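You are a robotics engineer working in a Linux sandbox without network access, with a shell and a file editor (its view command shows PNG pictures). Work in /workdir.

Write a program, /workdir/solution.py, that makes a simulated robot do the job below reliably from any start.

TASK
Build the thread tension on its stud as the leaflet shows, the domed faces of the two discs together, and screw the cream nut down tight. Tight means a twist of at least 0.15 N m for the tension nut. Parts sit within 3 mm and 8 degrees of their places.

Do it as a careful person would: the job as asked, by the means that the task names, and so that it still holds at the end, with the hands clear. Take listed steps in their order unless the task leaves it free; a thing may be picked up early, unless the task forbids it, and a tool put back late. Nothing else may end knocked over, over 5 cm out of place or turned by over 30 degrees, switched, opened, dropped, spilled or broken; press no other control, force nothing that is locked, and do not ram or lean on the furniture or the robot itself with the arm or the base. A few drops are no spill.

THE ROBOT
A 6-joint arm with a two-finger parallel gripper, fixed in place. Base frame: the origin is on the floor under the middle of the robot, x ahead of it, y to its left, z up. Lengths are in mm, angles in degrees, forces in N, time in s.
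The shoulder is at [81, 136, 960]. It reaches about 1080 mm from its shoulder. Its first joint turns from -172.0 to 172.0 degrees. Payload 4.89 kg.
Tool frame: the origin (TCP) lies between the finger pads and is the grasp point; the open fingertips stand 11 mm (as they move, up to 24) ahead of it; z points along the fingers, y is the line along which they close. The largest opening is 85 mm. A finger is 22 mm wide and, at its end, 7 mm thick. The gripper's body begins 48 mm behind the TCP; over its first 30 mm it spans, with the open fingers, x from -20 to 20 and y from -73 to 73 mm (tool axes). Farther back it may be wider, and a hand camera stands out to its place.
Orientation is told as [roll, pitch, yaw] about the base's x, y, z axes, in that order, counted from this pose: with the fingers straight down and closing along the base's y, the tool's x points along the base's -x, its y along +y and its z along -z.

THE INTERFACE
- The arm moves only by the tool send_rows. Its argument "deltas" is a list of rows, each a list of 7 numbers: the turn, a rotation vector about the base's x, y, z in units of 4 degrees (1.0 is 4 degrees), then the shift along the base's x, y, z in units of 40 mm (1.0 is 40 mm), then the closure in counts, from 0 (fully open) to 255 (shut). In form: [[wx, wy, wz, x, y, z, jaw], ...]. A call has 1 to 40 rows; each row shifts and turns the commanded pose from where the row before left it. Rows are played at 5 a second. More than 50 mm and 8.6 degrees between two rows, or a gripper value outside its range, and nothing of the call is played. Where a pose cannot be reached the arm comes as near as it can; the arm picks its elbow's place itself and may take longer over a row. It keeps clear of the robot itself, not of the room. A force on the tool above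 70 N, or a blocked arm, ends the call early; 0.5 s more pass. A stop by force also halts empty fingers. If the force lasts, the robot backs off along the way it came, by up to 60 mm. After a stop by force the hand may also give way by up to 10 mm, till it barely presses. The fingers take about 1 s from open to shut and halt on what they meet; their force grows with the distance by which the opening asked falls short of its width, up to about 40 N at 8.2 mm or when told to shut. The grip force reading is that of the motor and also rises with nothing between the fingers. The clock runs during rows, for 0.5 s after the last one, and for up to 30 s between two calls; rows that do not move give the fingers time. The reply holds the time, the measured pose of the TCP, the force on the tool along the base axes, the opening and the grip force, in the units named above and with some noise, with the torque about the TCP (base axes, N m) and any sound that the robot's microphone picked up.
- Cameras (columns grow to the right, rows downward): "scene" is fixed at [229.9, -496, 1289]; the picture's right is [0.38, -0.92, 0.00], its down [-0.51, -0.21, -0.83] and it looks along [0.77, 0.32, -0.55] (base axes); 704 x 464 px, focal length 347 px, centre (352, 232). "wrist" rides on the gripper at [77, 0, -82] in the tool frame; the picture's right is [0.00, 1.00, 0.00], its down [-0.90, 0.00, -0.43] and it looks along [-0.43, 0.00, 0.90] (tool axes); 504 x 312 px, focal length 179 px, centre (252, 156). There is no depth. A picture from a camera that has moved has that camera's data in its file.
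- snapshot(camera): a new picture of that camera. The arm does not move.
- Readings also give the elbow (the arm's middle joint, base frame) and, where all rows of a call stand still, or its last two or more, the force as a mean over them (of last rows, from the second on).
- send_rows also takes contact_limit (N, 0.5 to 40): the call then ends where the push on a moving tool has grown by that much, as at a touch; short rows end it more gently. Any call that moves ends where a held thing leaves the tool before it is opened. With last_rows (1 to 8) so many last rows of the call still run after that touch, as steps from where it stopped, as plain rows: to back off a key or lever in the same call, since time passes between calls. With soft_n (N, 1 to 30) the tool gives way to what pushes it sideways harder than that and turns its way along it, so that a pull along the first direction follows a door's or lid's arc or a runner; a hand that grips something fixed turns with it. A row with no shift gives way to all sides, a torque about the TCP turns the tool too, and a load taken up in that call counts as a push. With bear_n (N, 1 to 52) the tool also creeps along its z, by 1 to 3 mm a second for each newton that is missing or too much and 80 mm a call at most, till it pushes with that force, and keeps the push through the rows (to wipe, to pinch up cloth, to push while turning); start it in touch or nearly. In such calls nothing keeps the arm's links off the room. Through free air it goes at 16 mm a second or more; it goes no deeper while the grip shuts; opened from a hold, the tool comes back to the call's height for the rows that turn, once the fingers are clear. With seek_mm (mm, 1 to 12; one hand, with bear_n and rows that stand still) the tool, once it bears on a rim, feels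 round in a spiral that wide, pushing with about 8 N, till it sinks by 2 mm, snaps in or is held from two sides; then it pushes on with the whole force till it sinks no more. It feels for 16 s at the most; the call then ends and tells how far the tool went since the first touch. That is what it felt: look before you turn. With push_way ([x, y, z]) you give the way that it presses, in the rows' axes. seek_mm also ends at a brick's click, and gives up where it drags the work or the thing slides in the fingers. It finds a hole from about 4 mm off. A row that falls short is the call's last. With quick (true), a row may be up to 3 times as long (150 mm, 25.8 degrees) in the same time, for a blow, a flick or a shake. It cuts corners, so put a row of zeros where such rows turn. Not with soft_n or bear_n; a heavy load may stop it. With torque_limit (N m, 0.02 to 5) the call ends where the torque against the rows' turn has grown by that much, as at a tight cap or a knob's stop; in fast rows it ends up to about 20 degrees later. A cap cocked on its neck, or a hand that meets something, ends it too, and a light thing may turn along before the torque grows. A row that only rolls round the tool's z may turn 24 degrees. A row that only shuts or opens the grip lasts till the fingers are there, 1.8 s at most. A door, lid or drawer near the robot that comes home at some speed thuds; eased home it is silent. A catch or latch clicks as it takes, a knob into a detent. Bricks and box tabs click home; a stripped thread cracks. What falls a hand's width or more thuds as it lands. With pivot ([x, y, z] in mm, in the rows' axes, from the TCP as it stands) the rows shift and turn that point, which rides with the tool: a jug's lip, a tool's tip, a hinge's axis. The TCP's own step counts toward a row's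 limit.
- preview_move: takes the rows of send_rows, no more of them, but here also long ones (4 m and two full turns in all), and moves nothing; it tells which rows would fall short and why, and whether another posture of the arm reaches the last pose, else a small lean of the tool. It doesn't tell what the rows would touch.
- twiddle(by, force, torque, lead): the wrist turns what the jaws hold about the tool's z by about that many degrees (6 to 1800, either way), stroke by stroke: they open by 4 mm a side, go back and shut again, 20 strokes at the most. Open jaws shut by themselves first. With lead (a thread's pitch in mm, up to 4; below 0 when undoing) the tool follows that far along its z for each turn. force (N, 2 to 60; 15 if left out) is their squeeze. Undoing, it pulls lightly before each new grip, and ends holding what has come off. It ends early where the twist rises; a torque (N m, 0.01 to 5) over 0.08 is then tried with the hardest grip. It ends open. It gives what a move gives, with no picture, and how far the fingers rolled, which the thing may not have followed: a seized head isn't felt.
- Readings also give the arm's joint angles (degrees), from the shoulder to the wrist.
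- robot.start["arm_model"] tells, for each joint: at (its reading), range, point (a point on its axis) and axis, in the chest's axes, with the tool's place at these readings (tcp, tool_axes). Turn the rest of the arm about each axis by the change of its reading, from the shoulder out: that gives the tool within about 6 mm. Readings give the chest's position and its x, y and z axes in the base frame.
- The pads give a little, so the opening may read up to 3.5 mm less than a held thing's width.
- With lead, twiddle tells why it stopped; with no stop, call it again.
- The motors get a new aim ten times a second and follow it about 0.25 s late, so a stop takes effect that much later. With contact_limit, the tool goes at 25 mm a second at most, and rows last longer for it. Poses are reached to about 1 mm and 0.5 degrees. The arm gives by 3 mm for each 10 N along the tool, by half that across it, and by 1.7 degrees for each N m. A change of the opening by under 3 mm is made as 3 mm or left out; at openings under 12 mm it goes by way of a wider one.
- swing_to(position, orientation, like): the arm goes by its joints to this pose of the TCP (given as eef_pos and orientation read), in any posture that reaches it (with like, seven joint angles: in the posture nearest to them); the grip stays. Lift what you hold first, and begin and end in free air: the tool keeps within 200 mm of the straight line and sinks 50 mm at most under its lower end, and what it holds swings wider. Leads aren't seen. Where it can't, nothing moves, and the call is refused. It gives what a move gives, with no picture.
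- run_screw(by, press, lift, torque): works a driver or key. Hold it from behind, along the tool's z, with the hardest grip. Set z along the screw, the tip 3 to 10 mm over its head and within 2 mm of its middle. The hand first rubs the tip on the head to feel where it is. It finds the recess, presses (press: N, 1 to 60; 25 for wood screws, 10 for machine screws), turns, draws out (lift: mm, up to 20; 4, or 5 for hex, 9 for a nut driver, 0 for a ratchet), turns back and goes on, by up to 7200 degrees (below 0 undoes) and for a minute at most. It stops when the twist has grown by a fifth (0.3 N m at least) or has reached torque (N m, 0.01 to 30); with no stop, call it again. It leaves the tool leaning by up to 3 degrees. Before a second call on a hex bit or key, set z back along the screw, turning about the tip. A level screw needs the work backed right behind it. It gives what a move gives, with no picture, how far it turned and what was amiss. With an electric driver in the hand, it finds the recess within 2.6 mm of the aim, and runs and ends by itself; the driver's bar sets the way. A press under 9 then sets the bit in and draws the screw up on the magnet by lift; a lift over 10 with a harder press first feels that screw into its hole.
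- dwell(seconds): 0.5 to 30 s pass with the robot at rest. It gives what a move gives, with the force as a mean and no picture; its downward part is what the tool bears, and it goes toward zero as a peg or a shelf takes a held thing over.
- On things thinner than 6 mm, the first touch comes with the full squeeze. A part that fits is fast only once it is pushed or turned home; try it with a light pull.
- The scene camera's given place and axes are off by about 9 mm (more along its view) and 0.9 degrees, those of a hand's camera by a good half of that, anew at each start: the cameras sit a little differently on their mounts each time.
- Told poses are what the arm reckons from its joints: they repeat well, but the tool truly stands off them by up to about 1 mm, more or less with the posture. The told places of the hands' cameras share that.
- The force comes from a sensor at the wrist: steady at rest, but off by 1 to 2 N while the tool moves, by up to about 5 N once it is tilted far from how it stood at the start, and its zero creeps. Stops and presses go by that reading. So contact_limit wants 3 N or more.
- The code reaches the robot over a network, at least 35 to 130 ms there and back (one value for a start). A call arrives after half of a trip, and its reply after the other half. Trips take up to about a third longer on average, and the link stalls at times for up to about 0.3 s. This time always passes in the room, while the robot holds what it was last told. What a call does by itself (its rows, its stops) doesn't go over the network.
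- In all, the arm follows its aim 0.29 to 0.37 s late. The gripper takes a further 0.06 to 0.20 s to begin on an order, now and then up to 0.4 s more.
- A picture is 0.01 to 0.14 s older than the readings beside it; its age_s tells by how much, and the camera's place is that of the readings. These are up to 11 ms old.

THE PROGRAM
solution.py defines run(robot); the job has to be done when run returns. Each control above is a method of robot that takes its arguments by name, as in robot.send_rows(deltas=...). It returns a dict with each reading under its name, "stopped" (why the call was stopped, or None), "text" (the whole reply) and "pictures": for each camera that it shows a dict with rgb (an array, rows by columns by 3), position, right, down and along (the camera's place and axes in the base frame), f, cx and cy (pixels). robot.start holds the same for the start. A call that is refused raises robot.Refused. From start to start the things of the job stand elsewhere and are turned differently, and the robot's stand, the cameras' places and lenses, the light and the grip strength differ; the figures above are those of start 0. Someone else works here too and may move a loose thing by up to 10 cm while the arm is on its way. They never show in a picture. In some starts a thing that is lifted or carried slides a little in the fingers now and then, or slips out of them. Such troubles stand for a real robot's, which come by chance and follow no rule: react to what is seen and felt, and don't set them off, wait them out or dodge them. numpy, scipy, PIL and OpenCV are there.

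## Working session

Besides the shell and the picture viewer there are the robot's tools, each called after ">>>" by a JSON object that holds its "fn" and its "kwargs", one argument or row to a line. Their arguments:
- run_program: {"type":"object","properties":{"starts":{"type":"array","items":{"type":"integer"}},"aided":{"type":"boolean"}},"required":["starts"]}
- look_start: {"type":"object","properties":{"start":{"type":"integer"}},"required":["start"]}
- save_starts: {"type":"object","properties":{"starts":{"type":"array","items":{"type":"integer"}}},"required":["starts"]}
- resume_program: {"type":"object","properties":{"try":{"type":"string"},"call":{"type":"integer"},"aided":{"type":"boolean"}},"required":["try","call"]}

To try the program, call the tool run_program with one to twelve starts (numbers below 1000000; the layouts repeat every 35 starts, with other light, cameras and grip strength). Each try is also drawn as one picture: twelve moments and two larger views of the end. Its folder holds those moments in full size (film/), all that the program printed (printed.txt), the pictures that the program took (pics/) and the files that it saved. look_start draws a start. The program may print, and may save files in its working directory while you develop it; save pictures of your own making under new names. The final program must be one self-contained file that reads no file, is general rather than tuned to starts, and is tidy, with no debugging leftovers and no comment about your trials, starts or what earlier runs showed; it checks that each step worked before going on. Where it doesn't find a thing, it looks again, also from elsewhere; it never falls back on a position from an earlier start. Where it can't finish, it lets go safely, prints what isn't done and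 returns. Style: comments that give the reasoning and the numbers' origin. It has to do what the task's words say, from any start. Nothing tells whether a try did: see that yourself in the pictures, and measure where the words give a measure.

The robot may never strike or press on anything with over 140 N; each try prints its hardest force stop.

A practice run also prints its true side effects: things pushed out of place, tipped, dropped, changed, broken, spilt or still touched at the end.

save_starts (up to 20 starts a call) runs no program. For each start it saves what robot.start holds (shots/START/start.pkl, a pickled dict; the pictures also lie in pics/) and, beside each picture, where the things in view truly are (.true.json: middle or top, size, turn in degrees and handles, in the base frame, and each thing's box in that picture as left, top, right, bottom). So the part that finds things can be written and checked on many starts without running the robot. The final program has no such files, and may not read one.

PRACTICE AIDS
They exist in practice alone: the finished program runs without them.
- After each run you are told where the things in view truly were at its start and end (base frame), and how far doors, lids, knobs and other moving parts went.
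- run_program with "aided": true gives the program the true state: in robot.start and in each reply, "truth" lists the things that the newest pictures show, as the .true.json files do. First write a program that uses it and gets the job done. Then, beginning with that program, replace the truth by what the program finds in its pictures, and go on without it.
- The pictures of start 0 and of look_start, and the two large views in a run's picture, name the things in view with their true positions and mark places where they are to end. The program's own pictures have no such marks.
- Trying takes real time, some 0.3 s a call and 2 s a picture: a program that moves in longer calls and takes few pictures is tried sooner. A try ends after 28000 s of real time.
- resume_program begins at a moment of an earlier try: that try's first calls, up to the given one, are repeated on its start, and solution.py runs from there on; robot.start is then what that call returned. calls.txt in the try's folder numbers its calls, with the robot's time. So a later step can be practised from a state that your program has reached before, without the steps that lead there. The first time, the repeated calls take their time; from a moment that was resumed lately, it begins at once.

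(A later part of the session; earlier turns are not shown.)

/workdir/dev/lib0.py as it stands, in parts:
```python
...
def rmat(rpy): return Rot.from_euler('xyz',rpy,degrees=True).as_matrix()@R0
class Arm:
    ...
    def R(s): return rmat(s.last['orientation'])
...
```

View /workdir/dev/m1.png

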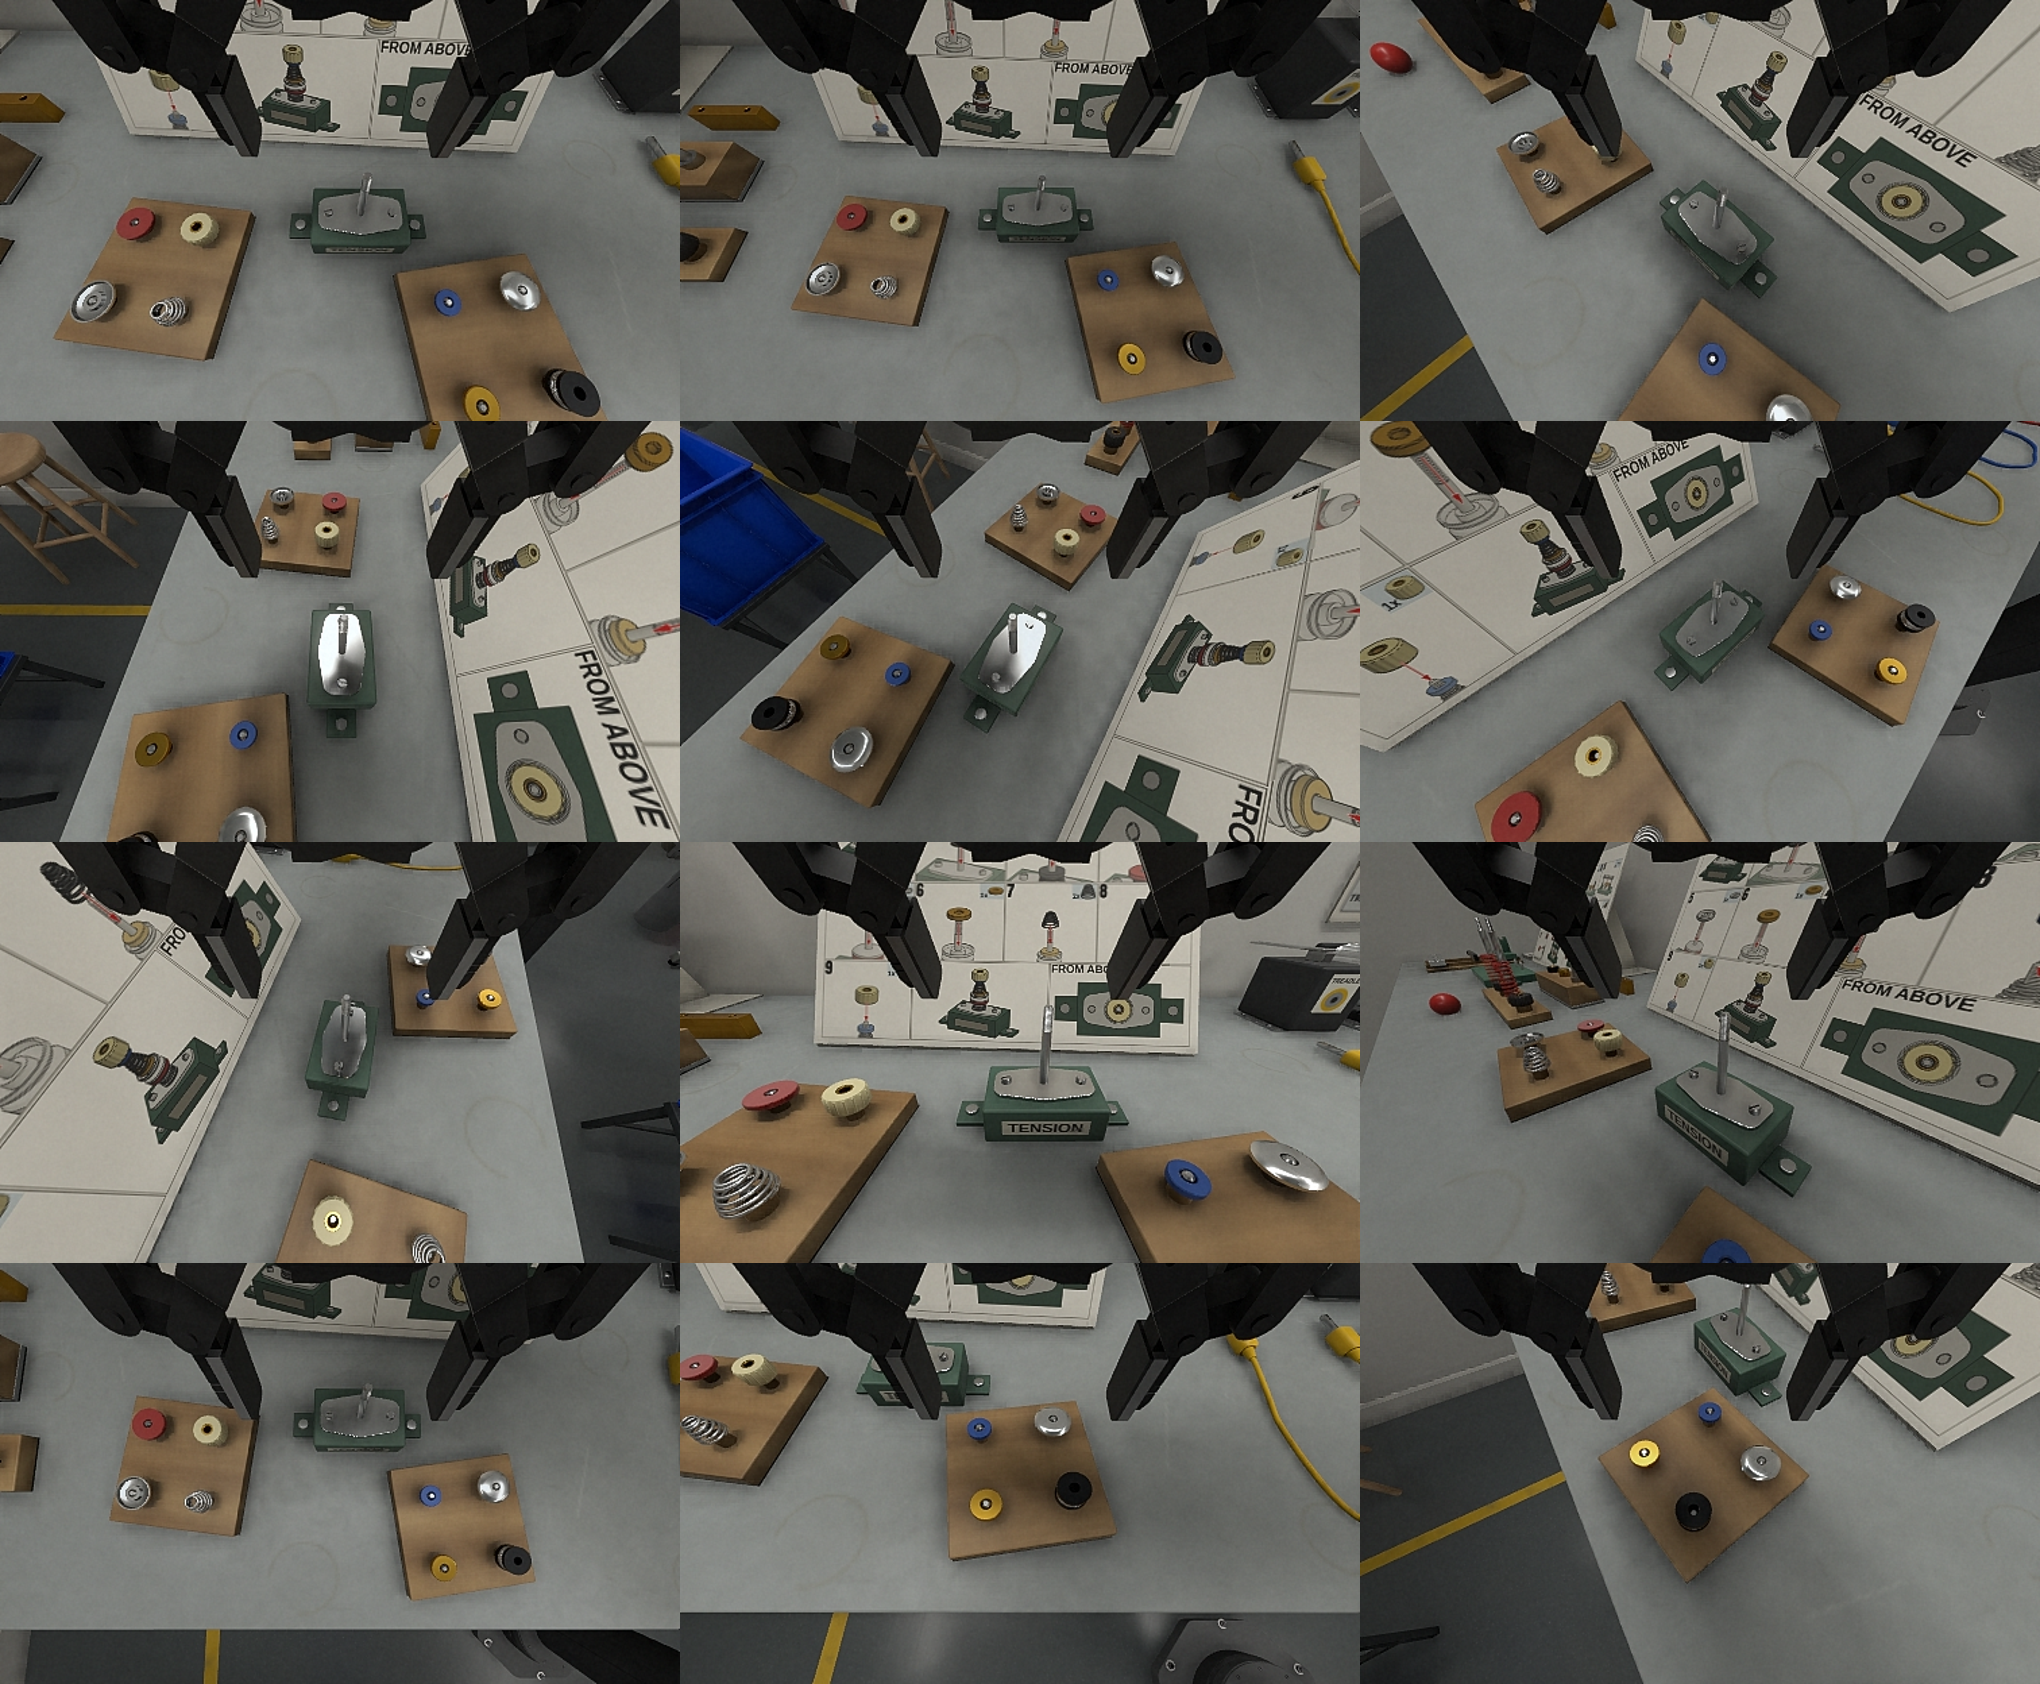

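```bash
cd /workdir; cat > dev/cam0.py <<'E'
import numpy as np, pickle, cv2
from scipy.spatial.transform import Rotation as Rot
def load(f):
    r=pickle.load(open(f,'rb')); return r['pictures']['wrist']
def pose(p,c):
    A=np.c_[p['right'],p['down'],p['along']]
    return np.array(p['position'])+A@c[:3], A@Rot.from_rotvec(np.radians(c[3:6])).as_matrix()
def proj(p,c,X):
    o,A=pose(p,c); Y=(np.asarray(X,float)-o)@A
    f=p['f']*(1+(c[6] if len(c)>6 else 0))
    xy=Y[...,:2]/Y[...,2:]
    if len(c)>7: xy=xy*(1+c[7]*(xy**2).sum(-1,keepdims=True))
    return xy*f+[p['cx']-.5,p['cy']-.5]
E
cat > dev/t1.py <<'E'
import sys; sys.path.insert(0,'dev')
from cam0 import *
from lib0 import rmat
for s in range(0,35,5):
    st=pickle.load(open(f'shots/{s}/start.pkl','rb')); p=st['pictures']['wrist']; R=rmat(st['orientation'])
    print(R.T@(p['position']-np.array(st['eef_pos'])), (R.T@p['along']).round(4), (R.T@p['right']).round(4))
from PIL import Image
def crop(f,X,half=50,sc=8):
    p=load(f); u=proj(p,np.zeros(6),X).round().astype(int)
    im=cv2.getRectSubPix(p['rgb'],(2*half+1,2*half+1),(float(u[0]),float(u[1])))
    im=cv2.resize(im,None,fx=sc,fy=sc,interpolation=cv2.INTER_CUBIC)
    print(f,u-half)
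    return im
ims=[crop(f'runs/005_start0/s{k}.pkl',[730,-493,775],half=70,sc=5) for k in (0,3,4,7,8,9)]
Image.fromarray(np.vstack([np.hstack(ims[:3]),np.hstack(ims[3:])])).save('dev/m1.png')
E
python3 dev/t1.py
```

```text
[ 77.4  -0.2 -81.4] [-4.305e-01  3.000e-04  9.025e-01] [7.e-04 1.e+00 0.e+00]
[ 76.9  -0.3 -81.3] [-4.314e-01  5.000e-04  9.022e-01] [ 8.e-04  1.e+00 -3.e-04]
[ 77.00058085  -0.26560911 -81.4       ] [-0.4289 -0.0018  0.9033] [-0.0011  1.      0.0015]
[ 77.4  -0.4 -81.3] [-4.295e-01 -7.000e-04  9.030e-01] [0.e+00 1.e+00 8.e-04]
[ 76.5997088   0.233692  -81.7      ] [-0.4304 -0.0024  0.9027] [0.001  1.     0.0031]
[ 76.7  -0.1 -81.7] [-0.4301  0.0017  0.9027] [ 0.0012  1.     -0.0013]
[ 77.3   0.6 -81.3] [-4.307e-01  2.000e-04  9.025e-01] [ 0.e+00  1.e+00 -2.e-04]
runs/005_start0/s0.pkl [177  86]
runs/005_start0/s3.pkl [177  78]
runs/005_start0/s4.pkl [178  75]
runs/005_start0/s7.pkl [177  66]
runs/005_start0/s8.pkl [172  62]
runs/005_start0/s9.pkl [177 132]
```

View /workdir/dev/m1.png

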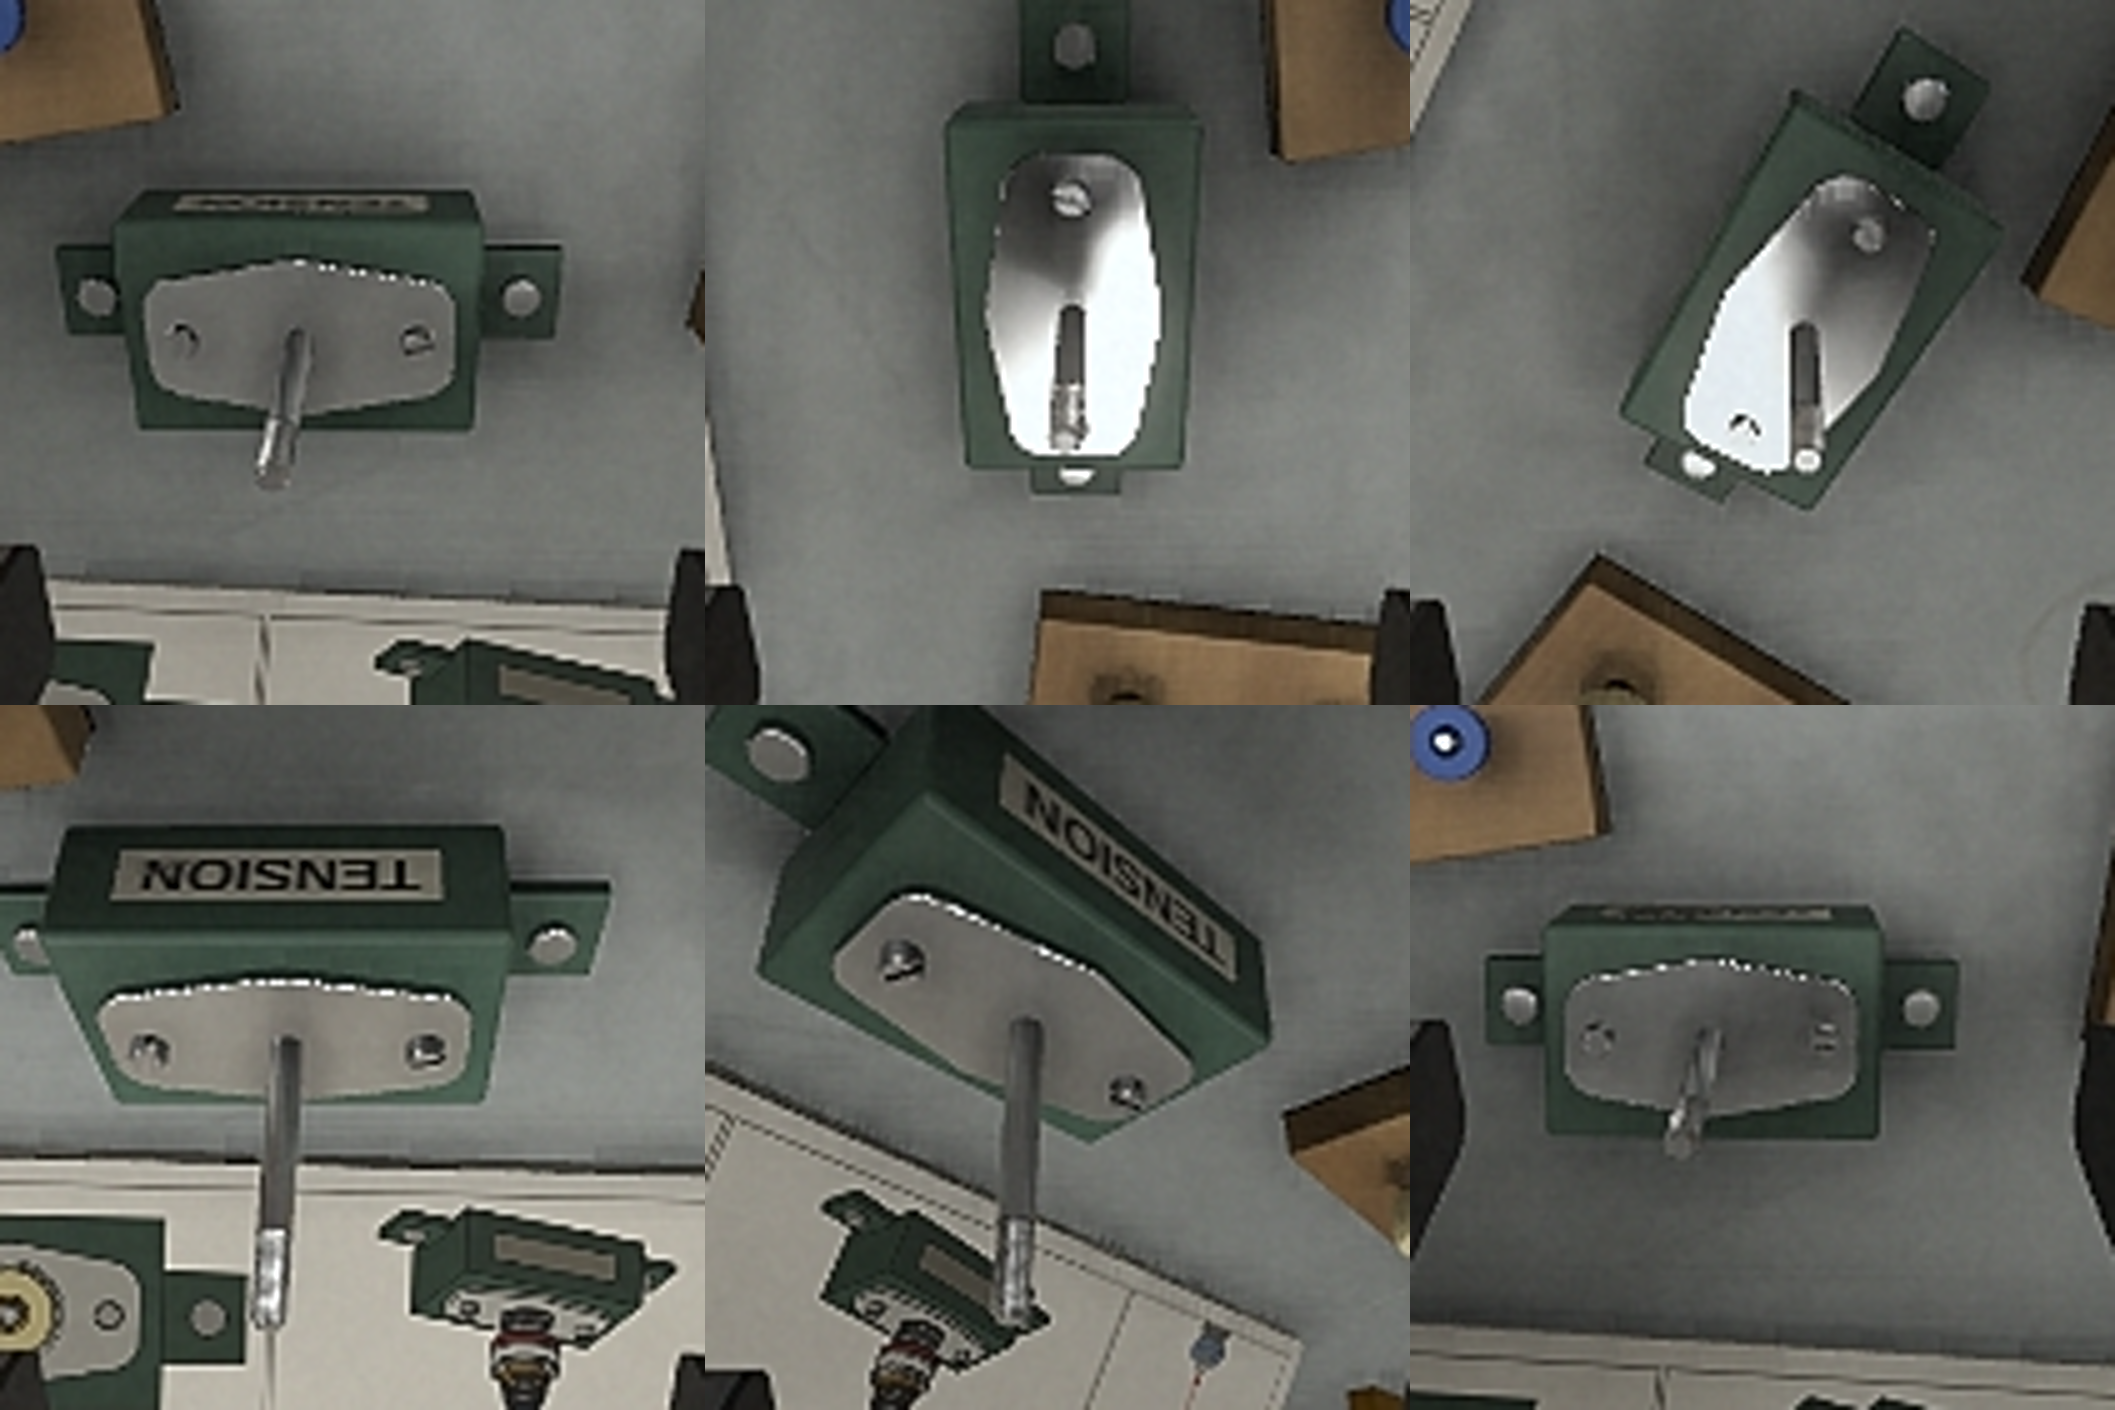

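```bash
cd /workdir; cat > dev/t2.py <<'E'
import sys; sys.path.insert(0,'dev')
from cam0 import *
from scipy.optimize import least_squares
P={k:load(f'runs/005_start0/s{k}.pkl') for k in range(13)}
off={0:(177,86,0,0),3:(177,78,705,0),4:(178,75,1410,0),7:(177,66,0,705),8:(172,62,705,705),9:(177,132,1410,705)}
def px(k,x,y):
    o=off[k]; return np.array([(x-o[2]+.5)/5-.5+o[0],(y-o[3]+.5)/5-.5+o[1]])
# names: T(sx,sy) top corner, B bottom, S screw on ear, E ear top corner, tip
obs=[(0,'T',1,1,115,222),(0,'T',-1,1,484,223),(0,'T',1,-1,138,429),(0,'T',-1,-1,473,430),(0,'B',1,1,143,190),(0,'B',-1,1,470,190),
(0,'S',1,0,97,297),(0,'S',-1,0,521,298),(0,'E',1,1,56,247),(0,'E',-1,1,562,247),(0,'E',1,-1,68,335),(0,'E',-1,-1,556,337),(0,'tip',0,0,273,474),
(3,'T',-1,1,947,125),(3,'T',-1,-1,1204,122),(3,'T',1,1,967,468),(3,'T',1,-1,1185,468),(3,'S',-1,0,1075,46),(3,'tip',0,0,1067,438),(3,'E',1,1,1033,493),(3,'E',1,-1,1121,493),
(4,'T',1,1,1620,411),(4,'T',1,-1,1812,510),(4,'T',-1,-1,2002,228),(4,'S',-1,0,1925,99),(4,'tip',0,0,1807,460),(4,'E',-1,1,1902,28),(4,'E',-1,-1,1989,78),
(7,'T',1,1,43,935),(7,'T',-1,1,515,935),(7,'T',1,-1,117,1103),(7,'T',-1,-1,485,1104),(7,'B',1,1,66,827),(7,'B',-1,1,503,827),(7,'S',-1,0,551,942),(7,'E',-1,1,611,890),(7,'E',-1,-1,593,974),(7,'tip',0,0,267,1322),
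(8,'T',-1,-1,757,972),(8,'T',1,-1,1090,1143),(8,'T',1,1,1272,1040),(8,'S',-1,0,779,754),(8,'tip',0,0,1013,1314),
(9,'T',1,1,1545,925),(9,'T',-1,1,1884,926),(9,'T',1,-1,1547,1135),(9,'T',-1,-1,1879,1138),(9,'S',1,0,1519,1004),(9,'S',-1,0,1921,1008),(9,'tip',0,0,1683,1144)]
obs=[(k,n,(-sx if k in(0,7,9) else sx),sy,x,y) for k,n,sx,sy,x,y in obs]
def res(v,show=False):
    c=v[:6]; bx,by,yaw,a,b,h,e,w,t,s,sz,tip=v[6:]
    r=[]
    for k,n,sx,sy,x,y in obs:
        L={'T':(a*sx,b*sy,h),'B':(a*sx,b*sy,740),'E':(e*sx,w*sy,t),'S':(s*sx,0,sz),'tip':(0,0,tip)}[n]
        X=np.array([bx+L[0]*np.cos(yaw)-L[1]*np.sin(yaw),by+L[0]*np.sin(yaw)+L[1]*np.cos(yaw),L[2]])
        d=proj(P[k],c,X)-px(k,x,y); r+=list(d)
        if show: print(k,n,sx,sy,d.round(2))
    return np.r_[r,c[:3]/10,c[3:]/2]
o=least_squares(res,[0]*6+[730,-493,0,40,25,770,60,12,743,50,745,830],loss='soft_l1')
print(o.x.round(2)); res(o.x,True)
from lib0 import rmat
import re
E
python3 dev/t2.py
```

```text
[ 2.9300e+00 -2.0900e+00 -5.1500e+00  4.8000e-01 -4.5000e-01  3.0000e-02
  7.1963e+02 -4.8755e+02 -0.0000e+00  3.9420e+01  2.4350e+01  7.6726e+02
  6.2290e+01  8.5600e+00  7.4127e+02  5.2140e+01  7.4624e+02  8.2559e+02]
0 T -1 1 [-0.43  0.93]
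0 T 1 1 [-0.13  0.84]
0 T -1 -1 [ 0.15 -0.75]
0 T 1 -1 [-0.03 -0.73]
0 B -1 1 [0.16 0.5 ]
0 B 1 1 [0.35 0.58]
0 S -1 0 [ 0.   -0.17]
0 S 1 0 [ 0.1  -0.19]
0 E -1 1 [0.24 1.87]
0 E 1 1 [0.07 2.05]
0 E -1 -1 [-0.12 -2.99]
0 E 1 -1 [ 0.08 -3.16]
0 tip 0 0 [0.02 0.28]
3 T -1 1 [50.05 -0.15]
3 T -1 -1 [-50.53   0.43]
3 T 1 1 [42.4   0.45]
3 T 1 -1 [-42.57   0.25]
3 S -1 0 [0.12 0.28]
3 tip 0 0 [0.3  0.31]
3 E 1 1 [15.14  0.33]
3 E 1 -1 [-15.03   0.26]
4 T 1 1 [37.39 20.37]
4 T 1 -1 [-37.68 -17.94]
4 T -1 -1 [-40.26 -24.15]
4 S -1 0 [0.11 0.54]
4 tip 0 0 [ 0.81 -0.31]
4 E -1 1 [15.73  9.97]
4 E -1 -1 [-14.63  -8.5 ]
7 T -1 1 [-0.67  0.51]
7 T 1 1 [-0.5   0.23]
7 T -1 -1 [-0.33 -0.74]
7 T 1 -1 [-0.2  -1.03]
7 B -1 1 [ 0.48 -0.14]
7 B 1 1 [-0.29 -0.5 ]
7 S 1 0 [0.42 0.51]
7 E 1 1 [-0.24  0.93]
7 E 1 -1 [-0.17 -3.73]
7 tip 0 0 [0.48 0.08]
8 T -1 -1 [ 0.5 -0.5]
8 T 1 -1 [ 0.37 -0.31]
8 T 1 1 [-0.62  0.94]
8 S -1 0 [ 0.3  -0.41]
8 tip 0 0 [-0.04 -0.06]
9 T -1 1 [-0.26  0.77]
9 T 1 1 [-0.33  0.99]
9 T -1 -1 [ 0.15 -0.9 ]
9 T 1 -1 [ 0.08 -0.95]
9 S -1 0 [0.02 0.09]
9 S 1 0 [ 0.25 -0.15]
9 tip 0 0 [-0.11 -0.4 ]
```

```bash
cd /workdir; sed -i 's/^obs=\[(k,n,(-sx if k in(0,7,9) else sx),sy,x,y)/obs=[(k,n,(-sx if k in(0,7,9) else sx),(-sy if k in (3,4) else sy),x,y)/' dev/t2.py; cat >> dev/t2.py <<'E'
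L=[l for l in open('runs/005_start0/printed.txt') if l.startswith('  >')]
poses=[(eval(l[l.index('['):l.index(']')+1]), eval(l.split('] ')[1]+']')) for l in L[-15:]]
idx=[0,1,2,3,4,5,6,7,8,9,11,12,13]
for k in range(13):
    p=P[k]; best=min([(eval(l[l.index('['):l.index(']')+1]), eval(l.split('] ')[1]+']')) for l in L],key=lambda q:np.linalg.norm(rmat(q[1]).T@(p['position']-np.array(q[0]))-[77,0,-81.5]))
    R=rmat(best[1]); print(k,(R.T@(p['position']-np.array(best[0]))).round(2), (R.T@p['along']).round(4), (R.T@p['right']).round(4))
E
python3 dev/t2.py
```

```text
[ 2.5500e+00 -3.0400e+00 -6.3700e+00  2.1000e-01 -4.1000e-01 -1.0000e-01
  7.1931e+02 -4.8814e+02  0.0000e+00  3.9690e+01  2.5560e+01  7.6664e+02
  6.2350e+01  1.1750e+01  7.4226e+02  5.2430e+01  7.4543e+02  8.2542e+02]
0 T -1 1 [-0.39  0.37]
0 T 1 1 [-0.12  0.18]
0 T -1 -1 [0.49 0.15]
0 T 1 -1 [-0.06  0.09]
0 B -1 1 [0.02 0.09]
0 B 1 1 [0.43 0.07]
0 S -1 0 [0.28 0.02]
0 S 1 0 [ 0.01 -0.11]
0 E -1 1 [-0.12  0.18]
0 E 1 1 [0.22 0.21]
0 E -1 -1 [ 0.33 -0.04]
0 E 1 -1 [-0.2  -0.32]
0 tip 0 0 [0.15 0.77]
3 T -1 -1 [-0.51 -0.46]
3 T -1 1 [-0.66  0.08]
3 T 1 -1 [ 0.01 -0.18]
3 T 1 1 [-0.55 -0.02]
3 S -1 0 [-0.21 -0.04]
3 tip 0 0 [-0.08  0.1 ]
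3 E 1 -1 [0.1 0.2]
3 E 1 1 [-0.28  0.28]
4 T 1 -1 [-0.11  0.89]
4 T 1 1 [-0.29  0.3 ]
4 T -1 1 [0.92 0.57]
4 S -1 0 [-0.06 -0.06]
4 tip 0 0 [ 0.67 -0.78]
4 E -1 -1 [ 0.23 -0.37]
4 E -1 1 [0.67 1.25]
7 T -1 1 [-0.66 -0.03]
7 T 1 1 [-0.36 -0.33]
7 T -1 -1 [ 0.32 -0.26]
7 T 1 -1 [-0.21 -0.53]
7 B -1 1 [ 0.35 -0.16]
7 B 1 1 [-0.04 -0.57]
7 S 1 0 [0.4  0.58]
7 E 1 1 [ 0.35 -0.01]
7 E 1 -1 [-0.84 -0.43]
7 tip 0 0 [0.66 0.1 ]
8 T -1 -1 [-0.09  0.15]
8 T 1 -1 [-0.35 -0.2 ]
8 T 1 1 [0.02 0.37]
8 S -1 0 [ 0.24 -0.19]
8 tip 0 0 [-0.34 -0.08]
9 T -1 1 [-0.26 -0.02]
9 T 1 1 [-0.47  0.09]
9 T -1 -1 [ 0.31 -0.17]
9 T 1 -1 [-0.02 -0.33]
9 S -1 0 [0.17 0.03]
9 S 1 0 [ 0.04 -0.34]
9 tip 0 0 [-0.08 -0.23]
0 [ 76.82  -0.24 -81.57] [-4.302e-01  9.000e-04  9.028e-01] [ 7.e-04  1.e+00 -6.e-04]
1 [ 77.11  -0.32 -81.23] [-0.4313  0.0014  0.9022] [ 8.0e-04  1.0e+00 -1.1e-03]
2 [ 77.15  -0.48 -81.01] [-4.314e-01  4.000e-04  9.022e-01] [1.5e-03 1.0e+00 3.0e-04]
3 [ 77.5   -0.26 -81.3 ] [-4.311e-01  7.000e-04  9.023e-01] [1.9e-03 1.0e+00 2.0e-04]
4 [ 77.28  -0.24 -81.4 ] [-4.296e-01 -3.000e-04  9.030e-01] [0.0016 1.     0.001 ]
5 [ 76.65   0.   -81.6 ] [-0.4301  0.0015  0.9028] [ 0.001   1.     -0.0013]
6 [ 76.62   0.11 -81.4 ] [-0.4302  0.0014  0.9027] [ 6.0e-04  1.0e+00 -1.2e-03]
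7 [ 77.06  -0.53 -81.44] [-4.306e-01  8.000e-04  9.025e-01] [ 3.e-04  1.e+00 -7.e-04]
8 [ 76.7   -0.19 -81.54] [-4.307e-01  9.000e-04  9.025e-01] [ 0.0019  1.     -0.    ]
9 [ 76.83  -0.26 -81.2 ] [-0.431   0.      0.9023] [1.e-03 1.e+00 4.e-04]
10 [ 76.8   -0.41 -81.5 ] [-4.309e-01  6.000e-04  9.024e-01] [2.1e-03 1.0e+00 2.0e-04]
11 [ 77.25  -0.34 -81.6 ] [-4.307e-01  2.000e-04  9.025e-01] [1.8000e-03 1.0001e+00 6.0000e-04]
12 [ 7.699e+01  7.000e-02 -8.150e+01] [-4.299e-01 -2.000e-04  9.029e-01] [1.2e-03 1.0e+00 9.0e-04]
```

```bash
cd /workdir; cat > dev/lib1.py <<'E'
import numpy as np, pickle, time
from scipy.spatial.transform import Rotation as Rot
R0=np.diag([-1.,1,-1])
def rmat(rpy): return Rot.from_euler('xyz',rpy,degrees=True).as_matrix()@R0
class Arm:
    def __init__(s,robot):
        s.r=robot; s.last=robot.start; s.jaw=0; s.n=0; s.quiet=False
    @property
    def p(s): return np.array(s.last['eef_pos'],float)
    @property
    def R(s): return rmat(s.last['orientation'])
    def show(s,tag=''):
        l=s.last
        print(' >',tag,l['time'],l['eef_pos'],l['orientation'],'F',l['force'],'w',l['gripper_width'],l['grip_force'],(l['stopped'] or '')[:60],l.get('sound',''))
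    def send(s,rows,**k):
        s.last=s.r.send_rows(deltas=[[float(v) for v in r] for r in rows],**k)
        return s.last
    def go(s,p=None,rpy=None,jaw=None,step=40,still=2,**k):
        if jaw is not None: s.jaw=jaw
        d=np.zeros(3) if p is None else np.array(p,float)-s.p
        w=np.zeros(3) if rpy is None else np.degrees(Rot.from_matrix(rmat(rpy)@s.R.T).as_rotvec())
        n=int(max(1,np.ceil(np.linalg.norm(d)/step),np.ceil(np.linalg.norm(w)/8)))
        rows=[[*(w/n/4),*(d/n/40),s.jaw]]*n+[[0]*6+[s.jaw]]*still
        for i in range(0,len(rows),40):
            s.send(rows[i:i+40],**k)
            if s.last['stopped']: break
        return s.last
    def fine(s,p,rpy,tol=0.4):
        for i in range(5):
            if np.linalg.norm((s.p-p)[:2])<tol and abs(s.p[2]-p[2])<1: break
            s.go(p,rpy if i==0 else None,still=1)
        s.show('fine %d'%i)
    def snap(s,name,cam='wrist'):
        r=s.r.snapshot(camera=cam); r['arm']={k:v for k,v in s.last.items() if k!='pictures'}
        pickle.dump(r,open(f'{name}.pkl','wb'))
        return r
def counts(w): return float(np.interp(w,[0,24.8,38.7,52,85],[255,180,140,100,0]))
def truth(r,name):
    return [(t['centre'],t.get('tilt')) for t in r['truth'] if t['name']==name]
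E
cat dev/lib1.py > solution.py; cat >> solution.py <<'E'
def run(robot):
    a=Arm(robot)
    S=np.array([719.3,-488.1,825.5])
    def peg(c,yaw,u,v):
        y=np.radians(yaw); return np.array([c[0]+u*np.cos(y)-v*np.sin(y),c[1]+u*np.sin(y)+v*np.cos(y)])
    A=((627.25,-394.25),-171.6); B=((878.25,-447.25),172.8)
    parts=[('check spring barrel',peg(*A,28,-30),22,12,772),('felt washer',peg(*B,-28,30),28,4,766),('tension disc',peg(*A,28,30),28,4,766),('tension disc',peg(*B,-28,-30),28,4,766),
      ('release washer',peg(*A,-28,-30),21,4,766),('cone spring',peg(*B,28,-30),20,16,767),('stop washer',peg(*A,-28,30),18,4,766),('tension nut',peg(*B,28,30),25,12,771)]
    G=np.array([-2,0,18.])
    a.go([650,-350,1000],[0,0,60])
    ori=[0,30,118]
    R=rmat(ori)
    a.go([650,-400,920],ori); print(a.last['text'])
    a.go(S+[0,0,10]-R@G,ori,still=4,jaw=counts(45)); a.snap('stud')
    top=770
    for i,(name,xy,dia,h,zg) in enumerate(parts):
        print(name,xy)
        P=np.r_[xy,zg]-R@G
        a.go([a.p[0],a.p[1],880],ori,jaw=counts(dia+14),still=0)
        a.go([P[0],P[1],880],ori,still=0)
        a.go(P+[0,0,25],ori,still=3); a.snap(f'p{i}a'); 
        a.go(P,ori,step=10,contact_limit=5); a.show('down')
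        a.fine(P,ori)
        a.go(jaw=counts(dia-6),still=3); a.show('grip'); a.snap(f'p{i}b')
        a.go(P+[0,0,15],step=3,contact_limit=15); a.show('lift')
        a.go([P[0],P[1],880],ori,still=0)
        T=S+[0,0,zg-764+6]-R@G
        a.go([T[0],T[1],880],ori,still=0)
        a.go(T,ori); a.fine(T,ori); r=a.snap(f'p{i}c'); print(truth(r,name))
        zrel=max(top+11,top+zg-764+1)
        if name=='tension nut': zrel=825
        E=np.r_[S[:2],zrel]-R@G
        a.go(E,step=2,contact_limit=4); a.show('insert')
        r=a.snap(f'p{i}d'); print(truth(r,name))
        a.go(jaw=counts(dia+14),still=3); a.show('open')
        a.go([a.p[0],a.p[1],870],step=20); r=a.snap(f'p{i}e'); print(truth(r,name))
        top+=h
E
```

```text
(no output)
```

>>> {"fn": "run_program", "kwargs": {
  "starts": [0],
  "aided": true
}}

```text
start 0: the program ran to its end; ended at 213 s after 170 calls; force stops 0; side effects: none; picture: runs/006_start0/film.png
truly, at the start (base frame, mm): check spring barrel middle [595.0, -369.0, 770.0], turned -172.0 degrees; felt washer middle [902.0, -480.0, 766.0], turned 173.0 degrees; tension disc middle [604.0, -428.0, 766.0], turned -172.0 degrees; tension disc middle [910.0, -421.0, 766.0], turned 173.0 degrees; release washer middle [651.0, -360.0, 766.0], turned -172.0 degrees; cone spring middle [854.0, -414.0, 772.0], turned 173.0 degrees; stop washer middle [659.0, -420.0, 766.0], turned -172.0 degrees; tension nut middle [847.0, -474.0, 770.0], turned 173.0 degrees
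truly, at the end (base frame, mm): check spring barrel middle [720.0, -488.0, 777.0], turned -173.0 degrees; felt washer middle [720.0, -488.0, 785.0], turned -155.0 degrees; tension disc middle [662.0, -465.0, 744.0], turned -125.0 degrees; tension disc middle [720.0, -488.0, 789.0], turned 173.0 degrees; release washer middle [720.0, -488.0, 793.0], turned -172.0 degrees; cone spring middle [720.0, -488.0, 803.0], turned 176.0 degrees; stop washer middle [719.0, -488.0, 813.0], turned -168.0 degrees; tension nut middle [720.0, -488.0, 831.0], turned 169.0 degrees; peg board middle [628.0, -394.0, 754.0], turned -172.0 degrees; leaflet middle [751.0, -680.0, 873.0], turned 177.0 degrees; peg board middle [878.0, -447.0, 754.0], turned 173.0 degrees; yellow plug middle [395.0, -557.0, 748.0], turned 180.0 degrees; thumb nut middle [1051.0, -448.0, 770.0], turned 180.0 degrees; ram middle [1077.0, -538.0, 794.0], turned -180.0 degrees; yellow lead middle [340.0, -424.0, 743.0]; return spring middle [1107.0, -448.0, 789.0], turned 180.0 degrees
8.6] [-0.1, 30.0, 118.2] F [-1.4, 0.2, 0.0] w 35.2 0.0  
[([720.0, -488.0, 793.0], 0)]
cone spring [ 854.23078537 -413.97722842]
 > down 144.3 [850.7, -407.3, 783.2] [0.1, 30.1, 117.9] F [-1.3, 0.5, 0.0] w 35.2 0.1  
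 > fine 0 144.3 [850.7, -407.3, 783.2] [0.1, 30.1, 117.9] F [-1.3, 0.5, 0.0] w 35.2 0.1  
 > grip 146.2 [850.7, -407.3, 783.2] [0.1, 30.1, 118.4] F [-1.2, 0.2, -0.1] w 19.5 20.0  
 > lift 148.6 [851.1, -408.1, 799.3] [0.1, 30.1, 118.4] F [-1.4, 0.4, -0.9] w 19.5 19.5  
 > fine 4 158.2 [715.5, -482.0, 851.1] [0.0, 29.7, 118.4] F [-1.2, 0.1, -0.4] w 19.5 19.2  
[([719.0, -489.0, 840.0], 1)]
 > insert 161.6 [715.8, -481.5, 828.9] [0.0, 29.7, 118.4] F [-1.3, 0.4, -0.2] w 19.5 18.7 stopped in row 14: the force on the tool changed by as much  
[([719.0, -488.0, 818.0], 1)]
 > open 163.6 [715.8, -481.5, 828.9] [0.0, 29.7, 118.4] F [-1.2, 0.3, -0.2] w 34.4 0.0  
[([720.0, -488.0, 803.0], 0)]
stop washer [ 659.33211618 -419.83784519]
 > down 172.2 [656.5, -413.3, 783.1] [-0.1, 29.9, 117.9] F [-1.6, 0.2, -0.1] w 31.2 0.1  
 > fine 1 173.3 [655.9, -413.4, 782.3] [0.5, 29.8, 118.7] F [-1.6, 0.2, -0.2] w 31.2 0.2  
 > grip 175.3 [655.9, -413.4, 782.4] [0.5, 29.9, 118.7] F [-1.4, 0.1, -0.1] w 17.3 19.1  
 > lift 177.7 [655.6, -413.4, 797.3] [0.5, 29.9, 118.7] F [-1.7, 0.0, -0.9] w 17.3 18.8  
 > fine 0 181.6 [716.0, -482.0, 850.5] [0.1, 30.1, 117.9] F [-1.5, 0.1, -0.2] w 17.3 19.3  
[([720.0, -489.0, 834.0], 0)]
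 > insert 183.8 [716.2, -481.7, 841.7] [0.1, 30.1, 117.9] F [-1.6, 0.2, -0.2] w 17.3 19.2  
[([720.0, -489.0, 825.0], 0)]
 > open 185.7 [716.2, -481.7, 841.7] [0.1, 30.1, 117.9] F [-1.5, 0.4, -0.4] w 32.3 0.1  
[([719.0, -488.0, 813.0], 0)]
tension nut [ 846.71079136 -473.5041105 ]
 > down 194.3 [843.1, -466.8, 788.1] [0.0, 30.1, 117.9] F [-1.3, 0.6, 0.2] w 38.4 0.2  
 > fine 0 194.3 [843.1, -466.8, 788.1] [0.0, 30.1, 117.9] F [-1.3, 0.6, 0.2] w 38.4 0.2  
 > grip 196.2 [843.0, -466.8, 788.2] [0.0, 30.1, 117.9] F [-1.6, 0.6, 0.0] w 24.8 23.5  
 > lift 198.4 [843.2, -467.4, 802.4] [0.0, 30.1, 117.9] F [-1.2, 0.0, -0.5] w 24.8 23.3  
 > fine 4 207.7 [716.3, -481.8, 855.6] [-0.3, 29.7, 117.8] F [-1.3, 0.2, -0.7] w 24.8 23.2  
[([720.0, -489.0, 837.0], 0)]
 > insert 209.5 [716.2, -481.6, 849.1] [-0.4, 29.8, 117.8] F [-1.1, 0.3, 0.3] w 24.8 22.3 stopped in row 6: the force on the tool changed by as much a 
[([720.0, -488.0, 831.0], 0)]
 > open 211.4 [715.4, -482.0, 849.2] [-0.4, 29.8, 117.8] F [-1.3, 0.4, -0.2] w 38.7 0.1  
[([720.0, -488.0, 831.0], 0)]
```

```bash
cd /workdir; cat runs/006_start0/printed.txt | head -80;  d=runs/006_start0; cat > dev/crop.py <<'E'
import sys,pickle,numpy as np
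from PIL import Image
out=sys.argv[1]; sc=float(sys.argv[2]); cols=int(sys.argv[3]); box=eval(sys.argv[4]); fs=sys.argv[5:]
ims=[]
for f in fs:
    if f.endswith('.pkl'):
        r=pickle.load(open(f,'rb')); p=list(r['pictures'].values())[0] if 'pictures' in r else r
        im=Image.fromarray(p['rgb'])
    else: im=Image.open(f).convert('RGB')
    im=im.crop(box)
    ims.append(im.resize((int(im.size[0]*sc),int(im.size[1]*sc)),Image.BICUBIC))
w=max(i.size[0] for i in ims);h=max(i.size[1] for i in ims)
W=Image.new('RGB',(w*cols,h*((len(ims)+cols-1)//cols)))
for i,im in enumerate(ims): W.paste(im,(w*(i%cols),h*(i//cols)))
W.save(out)
E
python3 dev/crop.py dev/m1.png 2.4 5 "(172,110,332,260)" $d/p{0,1,2,3}{a,b,c,d,e}.pkl; python3 dev/crop.py dev/m2.png 2.4 5 "(172,110,332,260)" $d/p{4,5,6,7}{a,b,c,d,e}.pkl
```

```text
time: 6.2
eef_pos: [650.1, -399.8, 920.7]
orientation: [0.1, 30.2, 117.8]
force: [-1.4, -0.1, 0.3]
mean force: [-1.33, -0.2, 0.47]
moment: [0.02, -0.15, 0.13]
gripper_width: 85.1
grip_force: 0.0
joint angles: [-41.4, 28.7, 0.0, 101.0, 158.3, 100.4, -161.8]
elbow: [217.9, -130.0, 1333.1]
joints allow a turn about the tool's z of: [330.0, -10.0]
chest position: [-0.1, 0.0, 960.0]
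chest axes: [[1.0, 0.0, 0.0], [0.0, 1.0, 0.0], [0.0, 0.0, 1.0]]
check spring barrel [ 595.16788382 -368.66215481]
 > down 15.8 [591.7, -362.5, 788.6] [-0.1, 30.0, 117.9] F [-1.3, 0.0, 0.2] w 36.5 0.1  
 > fine 0 15.8 [591.7, -362.5, 788.6] [-0.1, 30.0, 117.9] F [-1.3, 0.0, 0.2] w 36.5 0.1  
 > grip 17.7 [591.7, -362.5, 788.7] [-0.1, 30.0, 117.9] F [-1.5, 0.3, 0.0] w 20.8 18.8  
 > lift 19.9 [592.2, -362.3, 803.8] [-0.1, 30.0, 117.9] F [-1.4, 0.0, -0.5] w 20.8 19.4  
 > fine 1 25.1 [715.7, -481.4, 856.5] [-0.3, 30.3, 118.1] F [-1.2, 0.0, -0.4] w 20.8 18.8  
[([719.0, -488.0, 838.0], 0)]
 > insert 28.4 [715.9, -481.3, 834.5] [-0.3, 30.3, 118.1] F [-1.1, -0.1, 0.7] w 20.8 18.9 stopped in row 14: the force on the tool changed by as much  
[([719.0, -488.0, 816.0], 0)]
 > open 30.3 [715.9, -481.3, 834.5] [-0.3, 30.3, 118.1] F [-1.5, 0.4, 0.3] w 36.5 0.1  
[([719.0, -488.0, 816.0], 0)]
felt washer [ 902.26921463 -480.52277158]
 > down 39.0 [899.4, -474.4, 782.6] [-0.1, 30.1, 117.7] F [-1.4, 0.1, 0.1] w 41.3 0.1  
 > fine 4 44.6 [898.8, -473.7, 783.3] [-0.2, 30.1, 118.2] F [-1.2, 0.2, 0.1] w 41.3 0.0  
 > grip 46.5 [898.9, -473.6, 783.2] [0.4, 30.1, 118.4] F [-1.6, 0.1, 0.1] w 28.0 22.6  
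 > lift 48.7 [898.5, -474.7, 797.1] [0.4, 30.1, 118.5] F [-1.2, 0.3, -0.7] w 28.0 22.5  
 > fine 4 58.6 [715.6, -482.1, 850.1] [0.4, 29.6, 118.2] F [-1.4, 0.2, -0.2] w 26.9 19.6  
[([718.0, -487.0, 835.0], 2)]
 > insert 60.6 [715.7, -482.0, 843.4] [0.4, 29.6, 118.2] F [-1.1, 0.4, 0.4] w 26.9 19.0 stopped in row 7: the force on the tool changed by as much a 
[([718.0, -487.0, 828.0], 2)]
 > open 62.6 [715.8, -482.0, 843.4] [0.4, 29.6, 118.2] F [-1.1, 0.1, 0.0] w 41.9 0.1  
[([718.0, -486.0, 827.0], 18)]
tension disc [ 603.93286553 -428.01849479]
 > down 70.5 [600.3, -421.1, 782.5] [0.4, 29.6, 118.2] F [-1.4, -0.2, -0.2] w 41.9 0.0  
 > fine 1 71.6 [600.6, -421.9, 782.6] [-0.1, 30.2, 117.9] F [-1.4, 0.2, 0.0] w 41.9 0.1  
 > grip 73.5 [600.6, -421.9, 782.6] [-0.1, 30.2, 117.9] F [-1.4, 0.3, 0.1] w 26.4 19.7  
 > lift 75.7 [600.5, -421.8, 798.0] [-0.1, 30.2, 117.9] F [-1.6, 0.0, -0.6] w 26.4 19.2  
 > fine 2 81.9 [715.8, -482.0, 850.8] [0.1, 30.1, 117.9] F [-4.1, -0.8, 4.3] w 26.9 20.1  
[([719.0, -488.0, 835.0], 0), ([910.0, -421.0, 766.0], 180)]
 > insert 83.2 [715.8, -482.0, 850.7] [0.0, 30.3, 117.9] F [-1.2, -0.7, 1.1] w 26.9 20.2 stopped in row 3: the force on the tool changed by as much a 
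[([719.0, -488.0, 835.0], 0), ([910.0, -421.0, 766.0], 180)]
 > open 85.1 [715.8, -482.0, 850.7] [0.0, 30.3, 117.9] F [-1.3, 0.4, -0.1] w 41.9 0.1  
[([662.0, -465.0, 744.0], 9), ([910.0, -421.0, 766.0], 180)]
tension disc [ 909.78920864 -420.9958895 ]
 > down 93.1 [906.0, -414.5, 783.5] [-0.1, 29.8, 118.3] F [-1.5, -0.1, 0.0] w 41.9 0.0  
 > fine 0 93.1 [906.0, -414.5, 783.5] [-0.1, 29.8, 118.3] F [-1.5, -0.1, 0.0] w 41.9 0.0  
 > grip 95.0 [906.0, -414.5, 783.5] [-0.1, 29.8, 118.3] F [-1.2, -0.1, -0.3] w 28.0 23.1  
 > lift 97.2 [906.8, -414.8, 796.7] [-0.1, 29.8, 118.3] F [-1.7, 0.0, -0.7] w 28.0 24.1  
 > fine 0 101.7 [716.2, -481.5, 850.1] [-0.1, 30.1, 118.2] F [-1.5, -0.1, -0.4] w 28.0 23.1  
[([662.0, -465.0, 744.0], 9), ([720.0, -488.0, 834.0], 175)]
 > insert 106.3 [715.8, -481.6, 818.1] [-0.1, 30.1, 118.2] F [-1.2, 0.4, 0.1] w 28.0 23.9  
[([662.0, -465.0, 744.0], 9), ([720.0, -488.0, 802.0], 175)]
 > open 108.2 [715.8, -481.6, 818.1] [-0.1, 30.1, 118.2] F [-1.3, 0.3, 0.2] w 41.9 0.1  
[([662.0, -465.0, 744.0], 9), ([720.0, -488.0, 789.0], 180)]
release washer [ 650.56713447 -360.48150521]
 > down 116.9 [647.4, -353.5, 782.4] [-0.3, 29.9, 117.7] F [-1.7, -0.1, -0.2] w 34.7 0.0  
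 > fine 4 122.5 [647.3, -353.6, 782.7] [-0.3, 30.4, 118.2] F [-1.3, 0.1, -0.4] w 34.7 0.1  
 > grip 124.4 [647.4, -353.6, 782.7] [-0.3, 30.4, 118.2] F [-1.5, 0.4, -0.4] w 20.0 18.9  
 > lift 126.5 [647.6, -354.7, 797.3] [-0.3, 30.4, 118.2] F [-1.2, 0.2, -0.7] w 20.0 19.5  
 > fine 0 130.6 [715.7, -481.6, 850.1] [-0.1, 30.0, 118.2] F [-1.5, 0.5, 0.0] w 20.0 19.3  
[([719.0, -488.0, 833.0], 1)]
 > insert 134.2 [715.7, -481.5, 828.6] [-0.1, 30.0, 118.2] F [-1.6, -0.2, 0.5] w 20.0 19.2 stopped in row 15: the force on the tool changed by as much  
[([719.0, -488.0, 812.0], 1)]
 > open 136.1 [715.7, -481.5, 828.6] [-0.1, 30.0, 118.2] F [-1.4, 0.2, 0.0] w 35.2 0.0  
[([720.0, -488.0, 793.0], 0)]
cone spring [ 854.23078537 -413.97722842]
 > down 144.3 [850.7, -407.3, 783.2] [0.1, 30.1, 117.9] F [-1.3, 0.5, 0.0] w 35.2 0.1  
 > fine 0 144.3 [850.7, -407.3, 783.2] [0.1, 30.1, 117.9] F [-1.3, 0.5, 0.0] w 35.2 0.1  
 > grip 146.2 [850.7, -407.3, 783.2] [0.1, 30.1, 118.4] F [-1.2, 0.2, -0.1] w 19.5 20.0  
 > lift 148.6 [851.1, -408.1, 799.3] [0.1, 30.1, 118.4] F [-1.4, 0.4, -0.9] w 19.5 19.5  
 > fine 4 158.2 [715.5, -482.0, 851.1] [0.0, 29.7, 118.4] F [-1.2, 0.1, -0.4] w 19.5 19.2  
[([719.0, -489.0, 840.0], 1)]
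 > insert 161.6 [715.8, -481.5, 828.9] [0.0, 29.7, 118.4] F [-1.3, 0.4, -0.2] w 19.5 18.7 stopped in row 14: the force on the tool changed by as much  
[([719.0, -488.0, 818.0], 1)]
 > open 163.6 [715.8, -481.5, 828.9] [0.0, 29.7, 118.4] F [-1.2, 0.3, -0.2] w 34.4 0.0  
[([720.0, -488.0, 803.0], 0)]
stop washer [ 659.33211618 -419.83784519]
```

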